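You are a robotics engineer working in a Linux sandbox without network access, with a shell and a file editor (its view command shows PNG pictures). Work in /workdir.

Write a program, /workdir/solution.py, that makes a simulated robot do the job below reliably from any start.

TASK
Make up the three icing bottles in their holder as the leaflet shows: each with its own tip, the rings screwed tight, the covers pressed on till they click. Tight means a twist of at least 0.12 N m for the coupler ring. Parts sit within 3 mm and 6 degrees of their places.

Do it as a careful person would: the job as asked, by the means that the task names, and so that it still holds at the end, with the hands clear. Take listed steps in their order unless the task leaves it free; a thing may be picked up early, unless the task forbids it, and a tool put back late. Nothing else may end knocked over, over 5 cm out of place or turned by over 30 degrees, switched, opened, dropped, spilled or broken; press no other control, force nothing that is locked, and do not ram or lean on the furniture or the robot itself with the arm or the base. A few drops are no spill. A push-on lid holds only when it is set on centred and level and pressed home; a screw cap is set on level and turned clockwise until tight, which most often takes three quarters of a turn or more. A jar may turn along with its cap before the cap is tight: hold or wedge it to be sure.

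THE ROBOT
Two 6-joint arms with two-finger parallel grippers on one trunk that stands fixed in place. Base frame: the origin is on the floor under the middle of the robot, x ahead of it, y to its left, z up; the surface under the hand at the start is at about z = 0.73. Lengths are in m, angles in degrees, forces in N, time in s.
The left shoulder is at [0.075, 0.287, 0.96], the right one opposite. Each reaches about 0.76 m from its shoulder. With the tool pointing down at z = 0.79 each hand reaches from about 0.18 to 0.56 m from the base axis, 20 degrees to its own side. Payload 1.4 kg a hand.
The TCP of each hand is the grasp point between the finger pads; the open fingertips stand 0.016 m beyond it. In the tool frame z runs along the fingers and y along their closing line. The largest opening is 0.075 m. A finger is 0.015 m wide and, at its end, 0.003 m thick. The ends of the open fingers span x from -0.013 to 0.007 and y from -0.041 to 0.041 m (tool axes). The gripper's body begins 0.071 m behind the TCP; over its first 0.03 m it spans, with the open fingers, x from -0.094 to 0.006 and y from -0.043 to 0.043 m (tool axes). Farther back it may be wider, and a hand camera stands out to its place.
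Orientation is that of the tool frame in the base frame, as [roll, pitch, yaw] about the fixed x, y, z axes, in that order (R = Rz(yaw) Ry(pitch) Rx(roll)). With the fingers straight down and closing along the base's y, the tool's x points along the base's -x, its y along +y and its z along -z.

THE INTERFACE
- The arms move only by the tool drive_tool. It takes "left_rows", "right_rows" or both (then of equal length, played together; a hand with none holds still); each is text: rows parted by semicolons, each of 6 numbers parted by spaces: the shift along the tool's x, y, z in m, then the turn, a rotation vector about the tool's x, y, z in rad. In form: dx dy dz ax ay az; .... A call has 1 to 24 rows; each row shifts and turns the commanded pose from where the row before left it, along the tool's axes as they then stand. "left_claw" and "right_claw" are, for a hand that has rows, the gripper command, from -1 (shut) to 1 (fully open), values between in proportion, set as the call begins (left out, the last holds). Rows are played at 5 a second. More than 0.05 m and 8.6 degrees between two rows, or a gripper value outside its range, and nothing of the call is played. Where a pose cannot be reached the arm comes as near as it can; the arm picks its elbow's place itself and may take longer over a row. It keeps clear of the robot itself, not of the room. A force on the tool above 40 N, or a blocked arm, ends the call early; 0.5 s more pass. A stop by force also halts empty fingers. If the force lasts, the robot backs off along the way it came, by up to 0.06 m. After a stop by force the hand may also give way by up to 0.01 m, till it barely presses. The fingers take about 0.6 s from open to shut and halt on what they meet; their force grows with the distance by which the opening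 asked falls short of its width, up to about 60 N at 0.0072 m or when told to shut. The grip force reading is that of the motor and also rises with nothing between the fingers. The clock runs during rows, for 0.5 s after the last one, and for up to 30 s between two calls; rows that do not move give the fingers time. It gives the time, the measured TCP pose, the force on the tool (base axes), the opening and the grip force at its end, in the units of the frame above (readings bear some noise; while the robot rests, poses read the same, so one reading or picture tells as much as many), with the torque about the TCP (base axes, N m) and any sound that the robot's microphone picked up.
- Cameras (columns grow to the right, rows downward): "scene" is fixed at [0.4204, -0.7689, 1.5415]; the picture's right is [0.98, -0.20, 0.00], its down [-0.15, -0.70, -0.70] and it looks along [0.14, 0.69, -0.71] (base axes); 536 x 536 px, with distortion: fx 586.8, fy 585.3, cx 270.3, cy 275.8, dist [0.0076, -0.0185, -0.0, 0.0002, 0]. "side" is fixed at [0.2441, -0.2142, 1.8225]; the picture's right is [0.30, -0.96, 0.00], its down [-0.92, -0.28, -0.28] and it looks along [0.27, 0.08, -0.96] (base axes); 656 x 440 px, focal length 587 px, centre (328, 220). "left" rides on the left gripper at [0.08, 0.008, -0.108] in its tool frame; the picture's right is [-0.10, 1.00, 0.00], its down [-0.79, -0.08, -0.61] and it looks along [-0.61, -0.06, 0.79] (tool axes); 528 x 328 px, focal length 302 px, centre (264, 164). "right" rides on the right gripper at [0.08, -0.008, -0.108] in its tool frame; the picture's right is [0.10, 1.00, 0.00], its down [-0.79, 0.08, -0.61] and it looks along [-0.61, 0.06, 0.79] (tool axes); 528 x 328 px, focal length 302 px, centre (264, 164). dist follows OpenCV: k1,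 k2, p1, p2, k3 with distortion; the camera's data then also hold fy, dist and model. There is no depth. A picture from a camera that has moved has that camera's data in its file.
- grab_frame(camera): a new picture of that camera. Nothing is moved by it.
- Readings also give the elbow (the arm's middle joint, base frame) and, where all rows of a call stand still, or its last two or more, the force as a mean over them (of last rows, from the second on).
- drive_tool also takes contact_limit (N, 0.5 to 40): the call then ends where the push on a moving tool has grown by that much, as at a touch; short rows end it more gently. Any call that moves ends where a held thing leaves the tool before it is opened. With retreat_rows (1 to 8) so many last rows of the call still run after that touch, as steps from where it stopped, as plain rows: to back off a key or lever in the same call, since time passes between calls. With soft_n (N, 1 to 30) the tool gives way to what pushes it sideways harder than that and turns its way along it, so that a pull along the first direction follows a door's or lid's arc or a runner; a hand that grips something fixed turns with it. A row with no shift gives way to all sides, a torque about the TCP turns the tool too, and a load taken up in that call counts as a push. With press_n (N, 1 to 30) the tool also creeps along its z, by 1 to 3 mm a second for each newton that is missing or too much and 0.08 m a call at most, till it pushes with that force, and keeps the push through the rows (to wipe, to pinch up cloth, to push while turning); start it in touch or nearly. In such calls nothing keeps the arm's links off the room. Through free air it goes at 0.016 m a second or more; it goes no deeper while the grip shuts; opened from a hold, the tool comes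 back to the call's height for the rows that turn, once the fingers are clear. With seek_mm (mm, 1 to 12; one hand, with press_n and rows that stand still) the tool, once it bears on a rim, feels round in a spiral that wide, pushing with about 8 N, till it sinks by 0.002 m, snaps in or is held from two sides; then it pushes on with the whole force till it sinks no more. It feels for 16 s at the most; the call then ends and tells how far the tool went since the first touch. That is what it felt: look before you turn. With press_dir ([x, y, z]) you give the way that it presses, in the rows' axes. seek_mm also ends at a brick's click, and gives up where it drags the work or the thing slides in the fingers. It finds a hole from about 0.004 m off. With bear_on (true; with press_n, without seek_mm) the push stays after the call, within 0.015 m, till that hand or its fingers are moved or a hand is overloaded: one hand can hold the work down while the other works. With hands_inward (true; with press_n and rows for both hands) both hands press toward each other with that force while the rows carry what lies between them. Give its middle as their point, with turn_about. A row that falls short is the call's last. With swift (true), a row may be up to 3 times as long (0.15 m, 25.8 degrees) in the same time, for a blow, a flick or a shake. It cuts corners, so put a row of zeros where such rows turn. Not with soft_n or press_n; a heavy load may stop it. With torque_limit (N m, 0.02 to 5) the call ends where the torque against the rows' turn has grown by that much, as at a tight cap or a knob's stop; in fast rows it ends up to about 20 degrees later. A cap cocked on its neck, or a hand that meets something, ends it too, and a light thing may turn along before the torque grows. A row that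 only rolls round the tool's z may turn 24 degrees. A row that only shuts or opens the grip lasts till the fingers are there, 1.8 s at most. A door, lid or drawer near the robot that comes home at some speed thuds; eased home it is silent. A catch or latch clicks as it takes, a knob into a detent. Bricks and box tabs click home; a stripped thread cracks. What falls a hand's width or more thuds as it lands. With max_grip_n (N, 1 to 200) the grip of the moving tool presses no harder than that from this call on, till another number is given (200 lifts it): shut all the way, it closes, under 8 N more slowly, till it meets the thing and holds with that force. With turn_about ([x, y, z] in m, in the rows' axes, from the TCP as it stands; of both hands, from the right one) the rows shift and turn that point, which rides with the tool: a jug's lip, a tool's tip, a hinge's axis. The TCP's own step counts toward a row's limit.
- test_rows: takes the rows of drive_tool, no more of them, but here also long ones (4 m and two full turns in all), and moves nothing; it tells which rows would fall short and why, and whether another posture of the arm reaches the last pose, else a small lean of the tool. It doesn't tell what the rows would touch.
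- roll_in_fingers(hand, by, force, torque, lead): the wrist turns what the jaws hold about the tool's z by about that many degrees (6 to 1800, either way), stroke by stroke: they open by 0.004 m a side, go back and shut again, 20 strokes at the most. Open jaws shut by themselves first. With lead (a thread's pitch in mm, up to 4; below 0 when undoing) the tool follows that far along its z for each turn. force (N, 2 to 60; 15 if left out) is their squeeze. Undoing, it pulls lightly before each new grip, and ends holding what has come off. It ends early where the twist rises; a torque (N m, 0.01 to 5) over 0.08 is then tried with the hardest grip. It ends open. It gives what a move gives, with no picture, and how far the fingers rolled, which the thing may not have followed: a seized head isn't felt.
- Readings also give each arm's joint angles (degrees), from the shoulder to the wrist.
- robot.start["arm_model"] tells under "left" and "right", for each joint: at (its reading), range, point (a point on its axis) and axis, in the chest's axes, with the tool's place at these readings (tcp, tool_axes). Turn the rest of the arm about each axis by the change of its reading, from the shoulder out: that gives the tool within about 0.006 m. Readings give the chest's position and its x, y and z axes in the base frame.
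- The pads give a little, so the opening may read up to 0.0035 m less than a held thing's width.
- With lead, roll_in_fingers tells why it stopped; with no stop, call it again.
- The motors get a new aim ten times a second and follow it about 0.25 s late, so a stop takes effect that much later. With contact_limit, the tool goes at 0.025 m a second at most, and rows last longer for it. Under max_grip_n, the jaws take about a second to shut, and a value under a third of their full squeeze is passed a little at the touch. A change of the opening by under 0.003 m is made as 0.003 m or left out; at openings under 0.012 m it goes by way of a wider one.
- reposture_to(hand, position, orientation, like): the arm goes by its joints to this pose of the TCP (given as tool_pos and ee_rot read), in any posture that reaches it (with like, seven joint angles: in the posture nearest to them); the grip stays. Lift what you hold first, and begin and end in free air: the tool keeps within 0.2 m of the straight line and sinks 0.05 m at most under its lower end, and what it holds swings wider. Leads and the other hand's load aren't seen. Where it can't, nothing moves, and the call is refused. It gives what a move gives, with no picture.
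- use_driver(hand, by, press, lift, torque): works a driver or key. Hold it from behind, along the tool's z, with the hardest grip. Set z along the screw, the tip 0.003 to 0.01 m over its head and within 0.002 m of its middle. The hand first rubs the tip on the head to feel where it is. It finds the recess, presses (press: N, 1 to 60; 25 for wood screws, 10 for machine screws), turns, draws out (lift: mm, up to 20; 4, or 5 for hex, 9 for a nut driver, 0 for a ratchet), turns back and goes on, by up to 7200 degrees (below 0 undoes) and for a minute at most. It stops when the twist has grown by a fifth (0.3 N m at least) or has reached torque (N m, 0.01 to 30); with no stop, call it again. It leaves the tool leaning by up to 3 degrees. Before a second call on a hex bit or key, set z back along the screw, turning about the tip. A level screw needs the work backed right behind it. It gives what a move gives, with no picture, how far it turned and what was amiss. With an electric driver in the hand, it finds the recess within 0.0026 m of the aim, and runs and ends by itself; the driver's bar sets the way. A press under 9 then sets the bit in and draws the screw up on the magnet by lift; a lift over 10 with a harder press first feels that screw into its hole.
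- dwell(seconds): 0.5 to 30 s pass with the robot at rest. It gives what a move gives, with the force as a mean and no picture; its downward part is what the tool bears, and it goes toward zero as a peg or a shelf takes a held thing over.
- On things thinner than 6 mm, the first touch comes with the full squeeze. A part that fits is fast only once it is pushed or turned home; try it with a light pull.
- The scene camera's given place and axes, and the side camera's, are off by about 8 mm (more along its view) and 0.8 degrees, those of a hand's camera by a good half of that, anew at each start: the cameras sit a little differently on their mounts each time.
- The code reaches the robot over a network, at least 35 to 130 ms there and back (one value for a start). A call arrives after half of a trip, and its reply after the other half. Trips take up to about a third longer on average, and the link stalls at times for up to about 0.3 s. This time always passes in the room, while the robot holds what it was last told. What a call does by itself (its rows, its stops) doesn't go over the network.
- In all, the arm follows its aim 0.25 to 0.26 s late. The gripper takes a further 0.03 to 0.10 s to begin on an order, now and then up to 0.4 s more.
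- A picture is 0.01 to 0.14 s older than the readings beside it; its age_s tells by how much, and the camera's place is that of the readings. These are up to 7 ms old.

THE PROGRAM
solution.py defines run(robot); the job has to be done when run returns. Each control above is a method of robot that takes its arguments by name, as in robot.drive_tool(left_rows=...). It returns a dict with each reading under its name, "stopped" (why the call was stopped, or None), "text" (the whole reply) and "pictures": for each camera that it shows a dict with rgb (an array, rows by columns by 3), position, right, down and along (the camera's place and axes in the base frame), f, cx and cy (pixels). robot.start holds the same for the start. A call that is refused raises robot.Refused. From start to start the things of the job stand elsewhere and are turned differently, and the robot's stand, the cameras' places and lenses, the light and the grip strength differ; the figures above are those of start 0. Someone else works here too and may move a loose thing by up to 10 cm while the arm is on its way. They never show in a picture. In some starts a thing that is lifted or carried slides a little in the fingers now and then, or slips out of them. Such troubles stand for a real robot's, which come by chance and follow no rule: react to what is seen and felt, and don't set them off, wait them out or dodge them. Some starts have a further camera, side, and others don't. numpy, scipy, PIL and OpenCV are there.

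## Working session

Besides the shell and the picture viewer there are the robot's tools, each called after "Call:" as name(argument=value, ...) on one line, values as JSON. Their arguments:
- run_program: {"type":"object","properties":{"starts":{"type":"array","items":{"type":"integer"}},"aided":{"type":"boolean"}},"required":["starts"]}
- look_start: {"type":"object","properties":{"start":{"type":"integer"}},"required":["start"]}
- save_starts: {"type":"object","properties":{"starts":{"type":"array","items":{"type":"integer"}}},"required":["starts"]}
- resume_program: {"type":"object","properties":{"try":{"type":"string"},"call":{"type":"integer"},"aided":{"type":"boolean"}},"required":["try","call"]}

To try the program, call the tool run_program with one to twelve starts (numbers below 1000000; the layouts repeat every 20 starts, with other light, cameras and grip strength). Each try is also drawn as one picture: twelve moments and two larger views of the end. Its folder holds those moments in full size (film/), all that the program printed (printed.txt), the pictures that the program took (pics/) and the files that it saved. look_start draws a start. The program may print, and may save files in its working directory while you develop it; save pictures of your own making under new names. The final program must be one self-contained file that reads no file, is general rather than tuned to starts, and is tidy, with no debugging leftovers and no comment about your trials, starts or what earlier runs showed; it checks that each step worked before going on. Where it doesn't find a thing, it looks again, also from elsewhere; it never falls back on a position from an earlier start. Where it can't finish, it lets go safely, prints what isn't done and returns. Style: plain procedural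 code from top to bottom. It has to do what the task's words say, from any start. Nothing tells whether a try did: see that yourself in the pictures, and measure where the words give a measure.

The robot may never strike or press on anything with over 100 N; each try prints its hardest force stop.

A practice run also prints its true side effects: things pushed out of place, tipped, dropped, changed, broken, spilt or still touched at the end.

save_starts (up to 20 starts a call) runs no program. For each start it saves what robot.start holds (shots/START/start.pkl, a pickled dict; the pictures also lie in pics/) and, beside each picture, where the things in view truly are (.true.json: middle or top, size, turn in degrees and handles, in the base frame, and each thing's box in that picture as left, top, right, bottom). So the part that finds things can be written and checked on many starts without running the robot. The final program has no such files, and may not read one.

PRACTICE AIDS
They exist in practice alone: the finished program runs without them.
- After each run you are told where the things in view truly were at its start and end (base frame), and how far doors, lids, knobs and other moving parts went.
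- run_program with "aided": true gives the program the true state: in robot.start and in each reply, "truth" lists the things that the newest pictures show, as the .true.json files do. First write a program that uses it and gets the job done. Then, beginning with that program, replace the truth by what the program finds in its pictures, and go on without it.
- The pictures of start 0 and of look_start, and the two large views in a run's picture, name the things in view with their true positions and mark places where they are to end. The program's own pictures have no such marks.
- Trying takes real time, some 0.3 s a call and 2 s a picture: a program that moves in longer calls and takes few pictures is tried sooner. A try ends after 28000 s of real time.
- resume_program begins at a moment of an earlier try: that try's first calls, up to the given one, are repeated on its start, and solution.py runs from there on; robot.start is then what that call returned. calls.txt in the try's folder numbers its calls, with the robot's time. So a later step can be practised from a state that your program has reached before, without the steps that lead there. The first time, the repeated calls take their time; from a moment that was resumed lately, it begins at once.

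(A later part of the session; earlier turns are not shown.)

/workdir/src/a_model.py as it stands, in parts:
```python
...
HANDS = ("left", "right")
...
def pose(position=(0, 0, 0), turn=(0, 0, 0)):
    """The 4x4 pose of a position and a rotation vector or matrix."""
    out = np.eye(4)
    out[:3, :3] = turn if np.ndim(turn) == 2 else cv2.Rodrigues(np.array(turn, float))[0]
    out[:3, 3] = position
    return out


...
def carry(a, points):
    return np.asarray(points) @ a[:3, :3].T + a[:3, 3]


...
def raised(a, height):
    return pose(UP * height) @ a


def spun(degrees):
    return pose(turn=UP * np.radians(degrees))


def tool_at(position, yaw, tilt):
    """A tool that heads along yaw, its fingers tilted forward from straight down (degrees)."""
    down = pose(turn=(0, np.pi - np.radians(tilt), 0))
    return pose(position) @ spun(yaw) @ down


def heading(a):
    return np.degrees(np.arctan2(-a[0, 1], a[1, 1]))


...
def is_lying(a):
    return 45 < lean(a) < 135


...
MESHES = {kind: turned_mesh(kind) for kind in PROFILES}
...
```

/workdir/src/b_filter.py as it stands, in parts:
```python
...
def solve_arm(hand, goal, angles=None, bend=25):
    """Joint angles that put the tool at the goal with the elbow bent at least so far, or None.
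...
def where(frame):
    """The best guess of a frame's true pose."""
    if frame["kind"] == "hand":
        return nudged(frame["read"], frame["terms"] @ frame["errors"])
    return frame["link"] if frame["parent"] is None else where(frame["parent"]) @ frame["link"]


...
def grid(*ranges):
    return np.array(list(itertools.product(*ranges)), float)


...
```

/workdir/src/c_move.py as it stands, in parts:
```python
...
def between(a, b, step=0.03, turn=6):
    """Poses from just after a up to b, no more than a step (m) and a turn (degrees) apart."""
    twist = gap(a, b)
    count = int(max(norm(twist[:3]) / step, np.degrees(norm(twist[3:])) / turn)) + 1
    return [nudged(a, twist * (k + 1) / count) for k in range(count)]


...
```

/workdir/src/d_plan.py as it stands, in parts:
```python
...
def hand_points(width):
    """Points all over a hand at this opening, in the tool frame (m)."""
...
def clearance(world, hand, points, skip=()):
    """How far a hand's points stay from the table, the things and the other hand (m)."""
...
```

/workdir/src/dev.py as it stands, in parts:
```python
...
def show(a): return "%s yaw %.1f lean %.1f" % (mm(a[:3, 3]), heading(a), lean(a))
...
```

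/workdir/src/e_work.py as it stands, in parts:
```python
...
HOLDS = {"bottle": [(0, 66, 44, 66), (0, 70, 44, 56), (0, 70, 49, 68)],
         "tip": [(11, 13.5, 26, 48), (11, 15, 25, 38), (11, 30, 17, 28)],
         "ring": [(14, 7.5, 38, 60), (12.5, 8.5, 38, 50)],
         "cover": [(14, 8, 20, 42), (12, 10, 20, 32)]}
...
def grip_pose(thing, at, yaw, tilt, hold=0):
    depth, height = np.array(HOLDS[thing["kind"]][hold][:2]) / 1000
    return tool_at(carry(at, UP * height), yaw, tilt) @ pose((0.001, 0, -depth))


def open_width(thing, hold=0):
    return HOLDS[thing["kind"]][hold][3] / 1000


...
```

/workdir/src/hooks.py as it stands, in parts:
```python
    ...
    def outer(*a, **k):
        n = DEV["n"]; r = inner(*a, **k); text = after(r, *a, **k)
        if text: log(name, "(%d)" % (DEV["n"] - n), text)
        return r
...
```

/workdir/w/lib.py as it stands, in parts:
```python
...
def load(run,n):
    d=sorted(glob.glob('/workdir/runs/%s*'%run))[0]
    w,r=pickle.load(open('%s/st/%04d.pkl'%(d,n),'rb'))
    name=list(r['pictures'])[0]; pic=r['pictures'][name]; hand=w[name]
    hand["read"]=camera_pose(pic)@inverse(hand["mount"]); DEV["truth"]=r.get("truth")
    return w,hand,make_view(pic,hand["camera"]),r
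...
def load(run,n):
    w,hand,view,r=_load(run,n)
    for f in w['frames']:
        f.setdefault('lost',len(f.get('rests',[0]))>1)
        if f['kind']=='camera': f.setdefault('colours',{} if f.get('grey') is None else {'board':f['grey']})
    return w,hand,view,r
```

```bash
cd /workdir && ls runs/053_start{428,429,430,435}/cp_* | awk -F/ '{a[$2]=$3} END{for(k in a) print k,a[k]}'; cat > w/t75.py <<'EOF'
exec(open('/workdir/w/lib2.py').read())
import collections
for run,name in (('428','cover 1'),('429','gold tip'),('430','gold tip'),('435','gold tip')):
    w=pickle.load(open(sorted(glob.glob('/workdir/runs/053_start%s/cp_*'%run))[-1],'rb'))[0]
    t=w[name]; at=where(t); print(run,show(at))
    found=[]
    turns = np.add.outer((0, 180), range(-60, 61, 10)).ravel() if is_lying(at) else range(0,360,10)
    for hn,hold in itertools.product(HANDS,range(1,len(HOLDS[t['kind']]))):
        points=hand_points(open_width(t,hold))
        for turn,tilt in grid(turns,range(-35,76,5)):
            g=grip_pose(t,at,heading(at)+turn,tilt,hold)
            room=clearance(w,w[hn],carry(g,points))
            if room>0.0005:
                a=[solve_arm(w[hn],raised(g,up),bend=15) for up in (0.05,-0.005)]
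                if all(x is not None for x in a): found.append((hn,hold,int(turn),int(tilt),round(room*1000,1),int(min(x[2] for x in a)),int(heading(g))))
    print(' grips',len(found),found[:12])
    body = carry(at, MESHES[t["kind"]] / 1000).reshape(-1, 3)
    middle = np.r_[body[:, :2].mean(0), body[:, 2].min() + 0.008]
    found=collections.defaultdict(list)
    for angle,tilt,yaw,hn in itertools.product(range(0,360,20),(15,30,45,60),range(-90,91,15),HANDS):
        way=carry(spun(angle),(1,0,0))
        end = tool_at(middle + 0.025 * way, yaw, tilt) @ pose((0, 0, -0.016))
        start = pose(way * (((body - middle) @ way).min() - 0.037)) @ end
        if clearance(w, w[hn], carry(start, hand_points(0))) < 0.002: continue
        stroke = np.array([carry(a, hand_points(0)) for a in between(start, end, 0.008)])
        if clearance(w, w[hn], stroke, [name]).min() < 0.002: continue
        a=[solve_arm(w[hn], x, bend=15) for x in (raised(start, 0.05), start, end)]
        if all(x is not None for x in a): found[angle].append((hn[0],tilt,yaw,int(min(x[2] for x in a))))
    for k,v in found.items(): print('  shove',k,sorted(v,key=lambda x:-x[3])[:3])
EOF
python3 w/t75.py
```

```text
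053_start428 cp_0681.pkl
053_start429 cp_0411.pkl
053_start430 cp_0259.pkl
053_start435 cp_0309.pkl
428 [526.5 -17.5 802.8] yaw -2.1 lean 180.0
 grips 0 []
429 [675.   84.1 744. ] yaw 171.0 lean 104.0
 grips 0 []
  shove 60 [('l', 45, -60, 26)]
  shove 80 [('l', 45, -60, 35)]
  shove 260 [('l', 45, -60, 34)]
  shove 280 [('l', 45, -60, 25)]
430 [ 658.9 -102.8  744. ] yaw 104.8 lean 104.0
 grips 0 []
435 [668.2  66.5 744. ] yaw 13.4 lean 104.0
 grips 0 []
```

```bash
cd /workdir; cat mk.sh; wc -l src/*.py; cat src/e_work.py
```

```text
#!/bin/bash
# mk.sh final | dev [checkpoint [steps]]
cd /workdir/src; F="a_model.py b_filter.py c_move.py d_look.py d_plan.py e_work.py"
if [ "$1" = final ]; then cat $F > ../solution.py; else cat $F dev.py hooks.py > ../solution.py; echo "RESUME = '${2:+/workdir/runs/$2}'; STEPS = ${3:-0}" >> ../solution.py; fi
python3 -m py_compile ../solution.py && python3 -m pyflakes ../solution.py 2>/dev/null | head
   194 src/a_model.py
   367 src/b_filter.py
   167 src/c_move.py
   251 src/d_look.py
   192 src/d_plan.py
    49 src/dev.py
   498 src/e_work.py
    24 src/exp1.py
    81 src/exp2.py
    15 src/exp3.py
    81 src/hooks.py
    50 src/inject.py
    32 src/inject2.py
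     9 src/run1.py
    17 src/run2.py
     7 src/run3.py
    31 src/run4.py
    14 src/run5.py
    19 src/run6.py
    17 src/run7.py
  2115 total


# ---------------------------------------------------------------- taking and putting

# How each kind is held: the tool z that lies on its axis, that point's height on it, its width
# there and the opening before (mm). The first is the usual hold, the others are for a thing that
# has fallen over or is in a tight spot.
HOLDS = {"bottle": [(0, 66, 44, 66), (0, 70, 44, 56), (0, 70, 49, 68)],
         "tip": [(11, 13.5, 26, 48), (11, 15, 25, 38), (11, 30, 17, 28)],
         "ring": [(14, 7.5, 38, 60), (12.5, 8.5, 38, 50)],
         "cover": [(14, 8, 20, 42), (12, 10, 20, 32)]}
# Each kind's seat: its height on what carries it, how far above that the two first meet, and how
# far above it the thing may be let go (mm). A ring that stays higher rests on the tip's flange.
SEATS = {"bottle": (POCKET_FLOOR, 36, 4), "tip": (99.5, 12, 4), "ring": (98.5, 43, 1.5),
         "cover": (129, 13, 4)}


def grip_pose(thing, at, yaw, tilt, hold=0):
    depth, height = np.array(HOLDS[thing["kind"]][hold][:2]) / 1000
    return tool_at(carry(at, UP * height), yaw, tilt) @ pose((0.001, 0, -depth))


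def open_width(thing, hold=0):
    return HOLDS[thing["kind"]][hold][3] / 1000


def seat_pose(thing):
    return where(thing["seat"]["parent"]) @ thing["seat"]["link"]


def room_at(world, hand, thing, grip):
    """How far the open hand stays from everything else when it is around a thing (m)."""
    points = hand_points(open_width(thing))
    body = points[points[:, 2] < 0.003]
    return min(0.015, clearance(world, hand, carry(grip, body), [thing["name"]]),
               clearance(world, hand, carry(grip, points), [thing["name"], "board"]) + 0.004)


def best_yaw(world, hand, thing, at, tilt, above):
    """The yaw that lets the hand reach a thing at this pose with the most room, or None."""
    natural = np.degrees(np.arctan2(at[1, 3] - 0.287 * side(hand), at[0, 3]))
    square = heading(at) % 90 + np.array([-90, 0])
    choices = []
    for yaw in square if thing["kind"] == "bottle" else range(-90, 91, 10):
        grip = grip_pose(thing, at, yaw, tilt)
        room = room_at(world, hand, thing, grip)
        choices.append((room - 4e-5 * abs(yaw - natural), room, yaw, grip))
    for _, room, yaw, grip in sorted(choices, key=lambda choice: -choice[0]):
        if room > 0.004 and all(solve_arm(hand, raised(grip, height), bend=45) is not None
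                                for height in (above, -0.01)):
            return yaw
    return None


def plan_carry(world, thing):
    """The hand, its grip and its last yaw that carry an upright thing to its seat, or None."""
    start, end, above = where(thing), seat_pose(thing), thing["seat"]["mouth"] + 0.02
    for tilt, name in itertools.product(range(20, 51, 5), HANDS) if lean(start) < 45 else ():
        first = best_yaw(world, world[name], thing, start, tilt, 0.06)
        last = None if first is None else best_yaw(world, world[name], thing, end, tilt, above)
        if last is not None:
            return world[name], grip_pose(thing, start, first, tilt), last
    return None


def plan_rescue(world, thing):
    """The hand, grip and hold for a thing that has fallen over or is in a tight spot, or None.

    The more the fingers come from its top, the more nearly upright they can set it down.
    """
    at, choices = where(thing), []
    if is_lying(at):
        turns = np.add.outer((0, 180), range(-40, 41, 10)).ravel()
    else:
        turns = range(0, 360, 90 if thing["kind"] == "bottle" else 10)
    for name, hold in itertools.product(HANDS, range(1, len(HOLDS[thing["kind"]]))):
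        points = hand_points(open_width(thing, hold))
        for turn, tilt in grid(turns, range(-35, 51, 5)):
            grip = grip_pose(thing, at, heading(at) + turn, tilt, hold)
            room = min(0.008, clearance(world, world[name], carry(grip, points)))
            from_top, askew = -grip[:3, 2] @ at[:3, 2], abs(grip[:3, 1] @ at[:3, 2])
            near = at[1, 3] * side(world[name])
            if room > 0.0015:
                score = min(from_top, 0.8) - askew + 20 * room + 0.1 * near
                choices.append((score, world[name], grip, hold))
    for _, hand, grip, hold in sorted(choices, key=lambda choice: -choice[0]):
        if all(solve_arm(hand, raised(grip, up), bend=40) is not None for up in (0.05, -0.005)):
            return hand, grip, hold
    return None


def plan_shove(world, thing):
    """The hand and both ends of a stroke of its shut fingers that pushes a thing into the open."""
    body = carry(where(thing), MESHES[thing["kind"]] / 1000).reshape(-1, 3)
    middle = np.r_[body[:, :2].mean(0), body[:, 2].min() + 0.008]
    ways = [carry(spun(angle), (1, 0, 0)) for angle in range(0, 360, 20)]
    ways.sort(key=lambda way: 0.005 * way[0]  # toward the robot, where there is a choice
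              - min(0.03, room_for(world, thing, pose(middle + 0.035 * way))))
    for way, tilt, yaw, name in itertools.product(ways[:14], (30, 15), range(-90, 91, 15), HANDS):
        end = tool_at(middle + 0.025 * way, yaw, tilt) @ pose((0, 0, -0.016))
        start = pose(way * (((body - middle) @ way).min() - 0.037)) @ end
        stroke = np.array([carry(at, hand_points(0)) for at in between(start, end, 0.008)])
        if (clearance(world, world[name], carry(start, hand_points(0))) > 0.002
                and clearance(world, world[name], stroke, [thing["name"]]).min() > 0.002
                and all(solve_arm(world[name], at, bend=40) is not None
                        for at in (raised(start, 0.05), start, end))):
            return world[name], start, end
    raise Trouble("no hand can get at the " + thing["name"])


def shove(world, thing):
    """Push a thing out of a corner in which the fingers cannot get around it."""
    hand, start, end = plan_shove(world, thing)
    set_jaws(world, hand, 0, 6)
    travel(world, hand, raised(start, 0.05))
    look(world, hand)
    move(world, hand, [raised(start, 0.008)], 0.012)
    settle(world, hand, start, 0.002, 0.0015)
    move(world, hand, [end, raised(end, 0.05)], 0.005)
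    set_jaws(world, hand, open_width(thing))
    park(world)
    lose(thing)


def take(world, hand, thing, grip, hold=0):
    """Pick a thing up, making sure on the way that it is still where the plan has it."""
    name, planned = thing["name"], where(thing)
    set_jaws(world, hand, open_width(thing, hold))
    travel(world, hand, raised(grip, 0.05))
    for height in (0.008, 0.002):
        loosen(world, thing, spread((0.7, 0.7, 0), 0))
        thing["known"] = look(world, hand)[1].get(name, (0,))[0] > 0.4
        moved = gap(planned, where(thing))
        if not thing["known"] or norm(moved[:2]) > 0.008 or norm(moved[3:]) > 0.15:
            raise Trouble("the " + name + " is not where it was")
        goal = where(thing) @ inverse(planned) @ grip
        move(world, hand, [raised(goal, height)], 1.5 * height + 0.001)
    settle(world, hand, goal, 0.0012, 0.0012)
    for force in (6, 30 if thing["kind"] == "bottle" else 15):
        set_jaws(world, hand, 0, force)
    width = HOLDS[thing["kind"]][hold][2]
    if abs(hand["width"] * 1000 - width + 1) > max(4.5, 0.14 * width):
        thing["known"] = False
        raise Trouble("the " + name + " is not between the fingers")
    link = inverse(where(hand)) @ where(thing)
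    link = pose(turn=np.cross(link[:3, 2], link[:3, 2] * (1, 0, 1))) @ link  # the pads square it
    link[1, 3] = 0
    attach(world, thing, hand, link, spread(1, 2))
    if thing["kind"] == "tip":  # its cone rolls between the pads as they shut
        loosen_grip(world, thing, 2.5, 0)
    hand.update(held=thing, grip=hand["width"])
    move(world, hand, [where(hand), raised(where(hand), 0.02)], 0.008)
    look(world, hand)


def over_seat(hand, yaw, height):
    """The tool pose, at about this yaw, that holds the hand's load this high over its seat."""
    at, back = raised(seat_pose(hand["held"]), height), inverse(hand["held"]["link"])
    turn = yaw - heading(at @ back)
    return at @ spun(90 * round(turn / 90) if hand["held"]["kind"] == "bottle" else turn) @ back


def look_with_both(world, hand, thing):
    """Let both cameras look; gives the better share of a thing's outline that they find."""
    return max(look(world, looker)[1].get(thing["name"], (0,))[0]
               for looker in (hand, other_hand(world, hand)))


def is_on(thing, distance, slant, height):
    """Whether a thing is within a distance (m), a slant (degrees) and a height (m) of its seat."""
    local = inverse(seat_pose(thing)) @ where(thing)
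    return norm(local[:3, 3]) < distance and lean(local) < slant and local[2, 3] < height


def lose(thing):
    thing.update(link=where(thing), parent=None, known=False, done=False)


def check_seated(world, hand, thing):
    """Make sure that the pictures show a thing on its seat; a bottle may have shifted under it."""
    for _ in range(3):
        if thing["parent"]["kind"] == "bottle":
            loosen(world, thing["parent"], spread((0.8, 0.8, 0), (0.3, 0.3, 2)))
        if look_with_both(world, hand, thing) > 0.45 and is_on(thing, 0.004, 6, 0.004):
            return
        loosen(world, thing, spread(1.5, 2))
    lose(thing)
    raise Trouble("the " + thing["name"] + " does not sit right")


def put(world, hand, yaw):
    """Lower the held thing onto its seat, without pressing it, while the other hand watches."""
    thing = hand["held"]
    seat, mouth = thing["seat"], thing["seat"]["mouth"]
    for _ in range(2):
        travel(world, hand, over_seat(hand, yaw, mouth + 0.014))
        look(world, hand)
        if norm(gap(where(hand), over_seat(hand, yaw, mouth + 0.014))[:2]) < 0.015:
            break
    watch(world, other_hand(world, hand), raised(seat_pose(thing), mouth)[:3, 3])
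    if thing["kind"] == "ring":
        check_seated(world, hand, seat["tip"])
    for ahead in (0, 0, -0.002, 0.002):  # the hand's own camera tells this direction worst
        move(world, hand, [over_seat(hand, yaw, mouth + 0.008)], 0.005)
        if look_with_both(world, hand, thing) < 0.35:
            raise Trouble("the " + thing["name"] + " is not seen in the fingers")
        shift = pose(carry(spun(yaw), (ahead, 0, 0)))
        settle(world, hand, shift @ over_seat(hand, yaw, mouth + 0.004), 0.0007, 0.0025)
        lower(world, hand, shift @ over_seat(hand, yaw, 0))
        look_with_both(world, hand, thing)
        if is_on(thing, 0.005, 8, seat["slack"]):
            return
    raise Trouble("the " + thing["name"] + " does not go onto its seat")


def release(world, hand, thing):
    """Stop pushing, and open the fingers."""
    move(world, hand, [where(hand)], 0.008)
    set_jaws(world, hand, open_width(thing) - 0.008)


def draw_back(world, hand):
    move(world, hand, [where(hand) @ pose((0, 0, -0.045))], 0.012)


def let_go(world, hand, parent, link):
    """Leave the held thing at this place on a parent (None for the base)."""
    thing, hand["held"] = hand["held"], None
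    release(world, hand, thing)
    attach(world, thing, parent, link, spread(0.8, (1.5, 1.5, 3 * (thing["kind"] == "bottle"))))
    draw_back(world, hand)


def touching(hand, at):
    """The tool pose, straight over or under this one, at which its load just meets the table."""
    return raised(at, TABLE - lowest(hand["held"], at @ hand["held"]["link"]))


def plan_set_down(world, hand):
    """A tool pose over the free table before the board, which both hands reach at many tilts.

    It leaves the held thing so nearly upright that it comes to stand, or else lying.
    """
    thing, choices = hand["held"], []
    for x, y, yaw, tilt in grid((0.32, 0.35), (0.15, 0.22), (90, 45), range(-45, 51, 5)):
        at = touching(hand, tool_at((x, y * side(hand), 0), -yaw * side(hand), tilt))
        leaning = lean(at @ thing["link"])
        off = leaning if leaning < 28 else 30 + abs(leaning - RESTS[thing["kind"]][1])
        choices.append((off, at))
    for _, at in sorted(choices, key=lambda choice: round(choice[0])):
        if (room_for(world, thing, at @ thing["link"]) > 0.03
                and room_at(world, hand, thing, at) > 0.004
                and solve_arm(hand, at @ pose((0, 0, -0.045)), bend=45) is not None
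                and route(world, hand, raised(at, 0.02))):
            return at
    raise Trouble("no spot to set the " + thing["name"] + " down")


def set_down(world, hand):
    """Leave the held thing on the free table."""
    thing = hand["held"]
    move(world, hand, [raised(where(hand), 0.045)], 0.008)
    park(world, other_hand(world, hand))
    look(world, hand)
    at = plan_set_down(world, hand)
    travel(world, hand, raised(at, 0.02))
    look(world, hand)
    lower(world, hand, raised(touching(hand, at), -0.001))
    let_go(world, hand, None, where(thing))
    park(world)
    lose(thing)


def fetch(world, thing):
    """Set a thing on its seat, by way of the free table where it cannot go straight there."""
    for _ in range(4):
        if not thing["known"]:
            search(world, thing)
        park(world)
        plan = plan_carry(world, thing)
        if plan is not None:
            hand, grip, yaw = plan
            take(world, hand, thing, grip)
            put(world, hand, yaw)
            let_go(world, hand, thing["seat"]["parent"], thing["seat"]["link"])
            check_seated(world, hand, thing)
            return
        plan = plan_rescue(world, thing)
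        if plan is None:
            shove(world, thing)
        else:
            hand, grip, hold = plan
            take(world, hand, thing, grip, hold)
            set_down(world, hand)
    raise Trouble("the " + thing["name"] + " does not come to stand")


def free_hands(world):
    """After a step has gone wrong: set down what is held, open the fingers and draw back."""
    for hand in (world[name] for name in HANDS):
        thing = hand["held"]
        if thing and not hand["slipped"]:
            try:
                set_down(world, hand)
            except Trouble:
                if not hand["slipped"]:
                    raise
        if hand["held"]:
            lose(thing)
            hand.update(held=None, slipped=False)
        if where(hand)[2, 3] < 0.92:
            set_jaws(world, hand, max(hand["width"], 0.05))
            draw_back(world, hand)


# ---------------------------------------------------------------- screwing and pressing

RING_PITCH, RING_HOME = 0.0034, 0.089  # a turn's lead, and the tight ring's height on its bottle
TIGHT = 0.27  # N m beyond the friction, well over the 0.12 that is asked


def stack_grip(thing, yaw, tilt):
    """The tool pose around a ring or cover that lies on the axis of its bottle."""
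    foot = carry(where(thing["parent"]), UP * thing["link"][2, 3])
    return grip_pose(thing, pose(foot), yaw, tilt)


def plan_strokes(world, thing):
    """The hand, least tilt and falling yaws of a long clockwise stroke around a seated thing."""
    best = (None, 0, [])
    for tilt, name in itertools.product(range(20, 41, 5), HANDS):
        yaws = []
        for yaw in range(90, -91, -5):
            grip = stack_grip(thing, yaw, tilt)
            free = (solve_arm(world[name], raised(grip, 0.01), bend=45) is not None
                    and room_at(world, world[name], thing, grip) > 0.004)
            yaws = yaws + [yaw] if free else []
            if len(yaws) > len(best[2]):
                best = (world[name], tilt, yaws)
        if len(best[2]) > (16 if thing["kind"] == "ring" else 5):
            break
    if len(best[2]) < 6:
        raise Trouble("no hand can get at the " + thing["name"])
    spare = max(0, len(best[2]) - 21) // 2
    return best[0], best[1], best[2][spare:spare + 21]


def reach_around(world, hand, thing, yaw, tilt):
    """Bring the open fingers around a seated thing."""
    set_jaws(world, hand, open_width(thing) - 0.008)
    for _ in range(2):
        travel(world, hand, stack_grip(thing, yaw, tilt) @ pose((0, 0, -0.045)))
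        look(world, hand)
        if norm(gap(where(hand) @ pose((0, 0, 0.045)), stack_grip(thing, yaw, tilt))[:3]) < 0.015:
            break
    move(world, hand, [stack_grip(thing, yaw, tilt)], 0.012)


def line_up(world, hand, thing, yaw, tilt):
    """Centre the open fingers on a seated thing, whose bottle has some play in its pocket."""
    loosen(world, thing["parent"], spread((0.3, 0.3, 0), (0, 0, 2)))
    loosen(world, thing, spread((0, 0, 0.6), 0))
    look(world, hand)
    settle(world, hand, stack_grip(thing, yaw, tilt), 0.0012, 0.0015)


def twist_tight(world, hand, ring, tilt, friction):
    """Turn a ring on in small steps with a firm grip; gives whether it holds against that.

    The bottle turns along till its pocket holds it, and is then turned back square.
    """
    yaw, torques = heading(where(hand)), [0]
    set_jaws(world, hand, 0, 35)
    for turn in np.arange(0, 40, 1.25):
        move(world, hand, [stack_grip(ring, yaw - turn, tilt)], push=1)
        torques.append(hand["torque"] - friction)
        if min(torques[-2:]) > TIGHT:
            move(world, hand, [stack_grip(ring, heading(where(hand)) + 4.5, tilt)], turn=1.5)
            return True
    return False


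def screw_down(world, ring):
    """Turn a ring clockwise, stroke by stroke, till it is tight at the foot of its thread."""
    park(world)
    hand, tilt, yaws = plan_strokes(world, ring)
    reach_around(world, hand, ring, yaws[0], tilt)
    frictions, resisted = [], False
    for _ in range(int(5 * 360 / (yaws[0] - yaws[-1])) + 6):
        line_up(world, hand, ring, yaws[0], tilt)
        low = ring["link"][2, 3] < RING_HOME + 0.002
        tight = False
        if resisted:
            tight = twist_tight(world, hand, ring, tilt, np.median(frictions))
            resisted = False
        else:
            set_jaws(world, hand, 0, 15)
            reply = move(world, hand, [stack_grip(ring, yaw, tilt) for yaw in yaws], push=2,
                         torque_limit=0.15)
            frictions.append(hand["torque"])
            resisted = reply["short"] or hand["torque"] > np.median(frictions) + 0.07
        end = heading(where(hand))
        height = max(RING_HOME, ring["link"][2, 3] - RING_PITCH * (yaws[0] - end) / 360)
        ring["link"] = raised(ring["link"], height - ring["link"][2, 3])
        release(world, hand, ring)
        if tight:
            draw_back(world, hand)
            if not low:
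                raise Trouble("the " + ring["name"] + " jams above its seat")
            return
        move(world, hand, [stack_grip(ring, yaw, tilt) for yaw in yaws[::-1] if yaw >= end - 1])
    raise Trouble("the " + ring["name"] + " does not get tight")


def press_home(world, cover):
    """Push a cover straight down and ease off, harder each time, till it clicks."""
    park(world)
    hand, tilt, yaws = plan_strokes(world, cover)
    yaw = yaws[len(yaws) // 2]
    reach_around(world, hand, cover, yaw, tilt)
    line_up(world, hand, cover, yaw, tilt)
    set_jaws(world, hand, 0, 15)
    at, clicks = where(hand), world["clicks"]
    for _ in range(7):
        force = cover["push"] = min(cover.get("push", 8) + 4, 44)
        pushes = np.interp(range(24), (0, 11, 15, 23), (2, force, force, 2))
        aims = [aim_for(hand, at, push) for push in pushes]
        reply = play(world, hand, aims, max_grip_n=force + 10)
        if world["clicks"] > clicks or reply["short"]:
            break
    release(world, hand, cover)
    draw_back(world, hand)
    if world["clicks"] == clicks:
        raise Trouble("the " + cover["name"] + " does not click")


# ---------------------------------------------------------------- the job

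def list_parts(world):
    """Give each part its seat; gives the parts in the order of the leaflet's steps."""
    order = {kind: sorted((world[f"{kind} {number}"] for number in "123"),
                          key=lambda thing: -where(thing)[0, 3]) for kind in ("ring", "cover")}
    order["bottle"] = [world[colour + " bottle"] for colour in LEAFLET]
    order["tip"] = [world[finish + " tip"] for finish, _ in LEAFLET.values()]
    for kind, sizes in SEATS.items():
        height, mouth, slack = np.array(sizes) / 1000
        for thing, (colour, (finish, pocket)) in zip(order[kind], LEAFLET.items()):
            parent, shift = ("holder", pocket) if kind == "bottle" else (colour + " bottle", 0)
            thing["seat"] = {"parent": world[parent], "tip": world[finish + " tip"],
                             "link": pose((0, shift * POCKET_PITCH / 1000, height)),
                             "mouth": mouth, "slack": slack}
    return [thing for kind in SEATS for thing in order[kind]]


def fit_part(world, thing):
    """Set a part on its seat, unless it is there already, and make it fast."""
    if thing["parent"] is None:
        thing["clicks"] = world["clicks"]
        fetch(world, thing)
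    if thing["kind"] == "ring":
        screw_down(world, thing)
    if thing["kind"] == "cover" and world["clicks"] == thing["clicks"]:
        press_home(world, thing)
    thing["done"] = True


def fit_all(world, parts):
    """Fit the parts in their order; after a trouble, go on with the first that is not done."""
    for tries_left in range(12, -1, -1):
        try:
            for thing in parts:
                if not thing["done"]:
                    fit_part(world, thing)
            return
        except Trouble:
            if not tries_left:
                raise
            free_hands(world)


def run(robot):
    world = new_world(robot)
    parts = None
    try:
        survey(world)
        parts = list_parts(world)
        fit_all(world, parts)
        park(world)
    except (Trouble, NotFound, robot.Refused) as trouble:
        print("Stopped:", trouble)
        left = [f"{thing['name']} onto the {thing['seat']['parent']['name']}"
                for thing in parts or () if not thing["done"]]
        print("Not done:", "the whole job" if parts is None else ", ".join(left) or "nothing")
        try:
            free_hands(world)
            park(world)
        except (Trouble, robot.Refused) as trouble:
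            print("The hands are not clear:", trouble)
```

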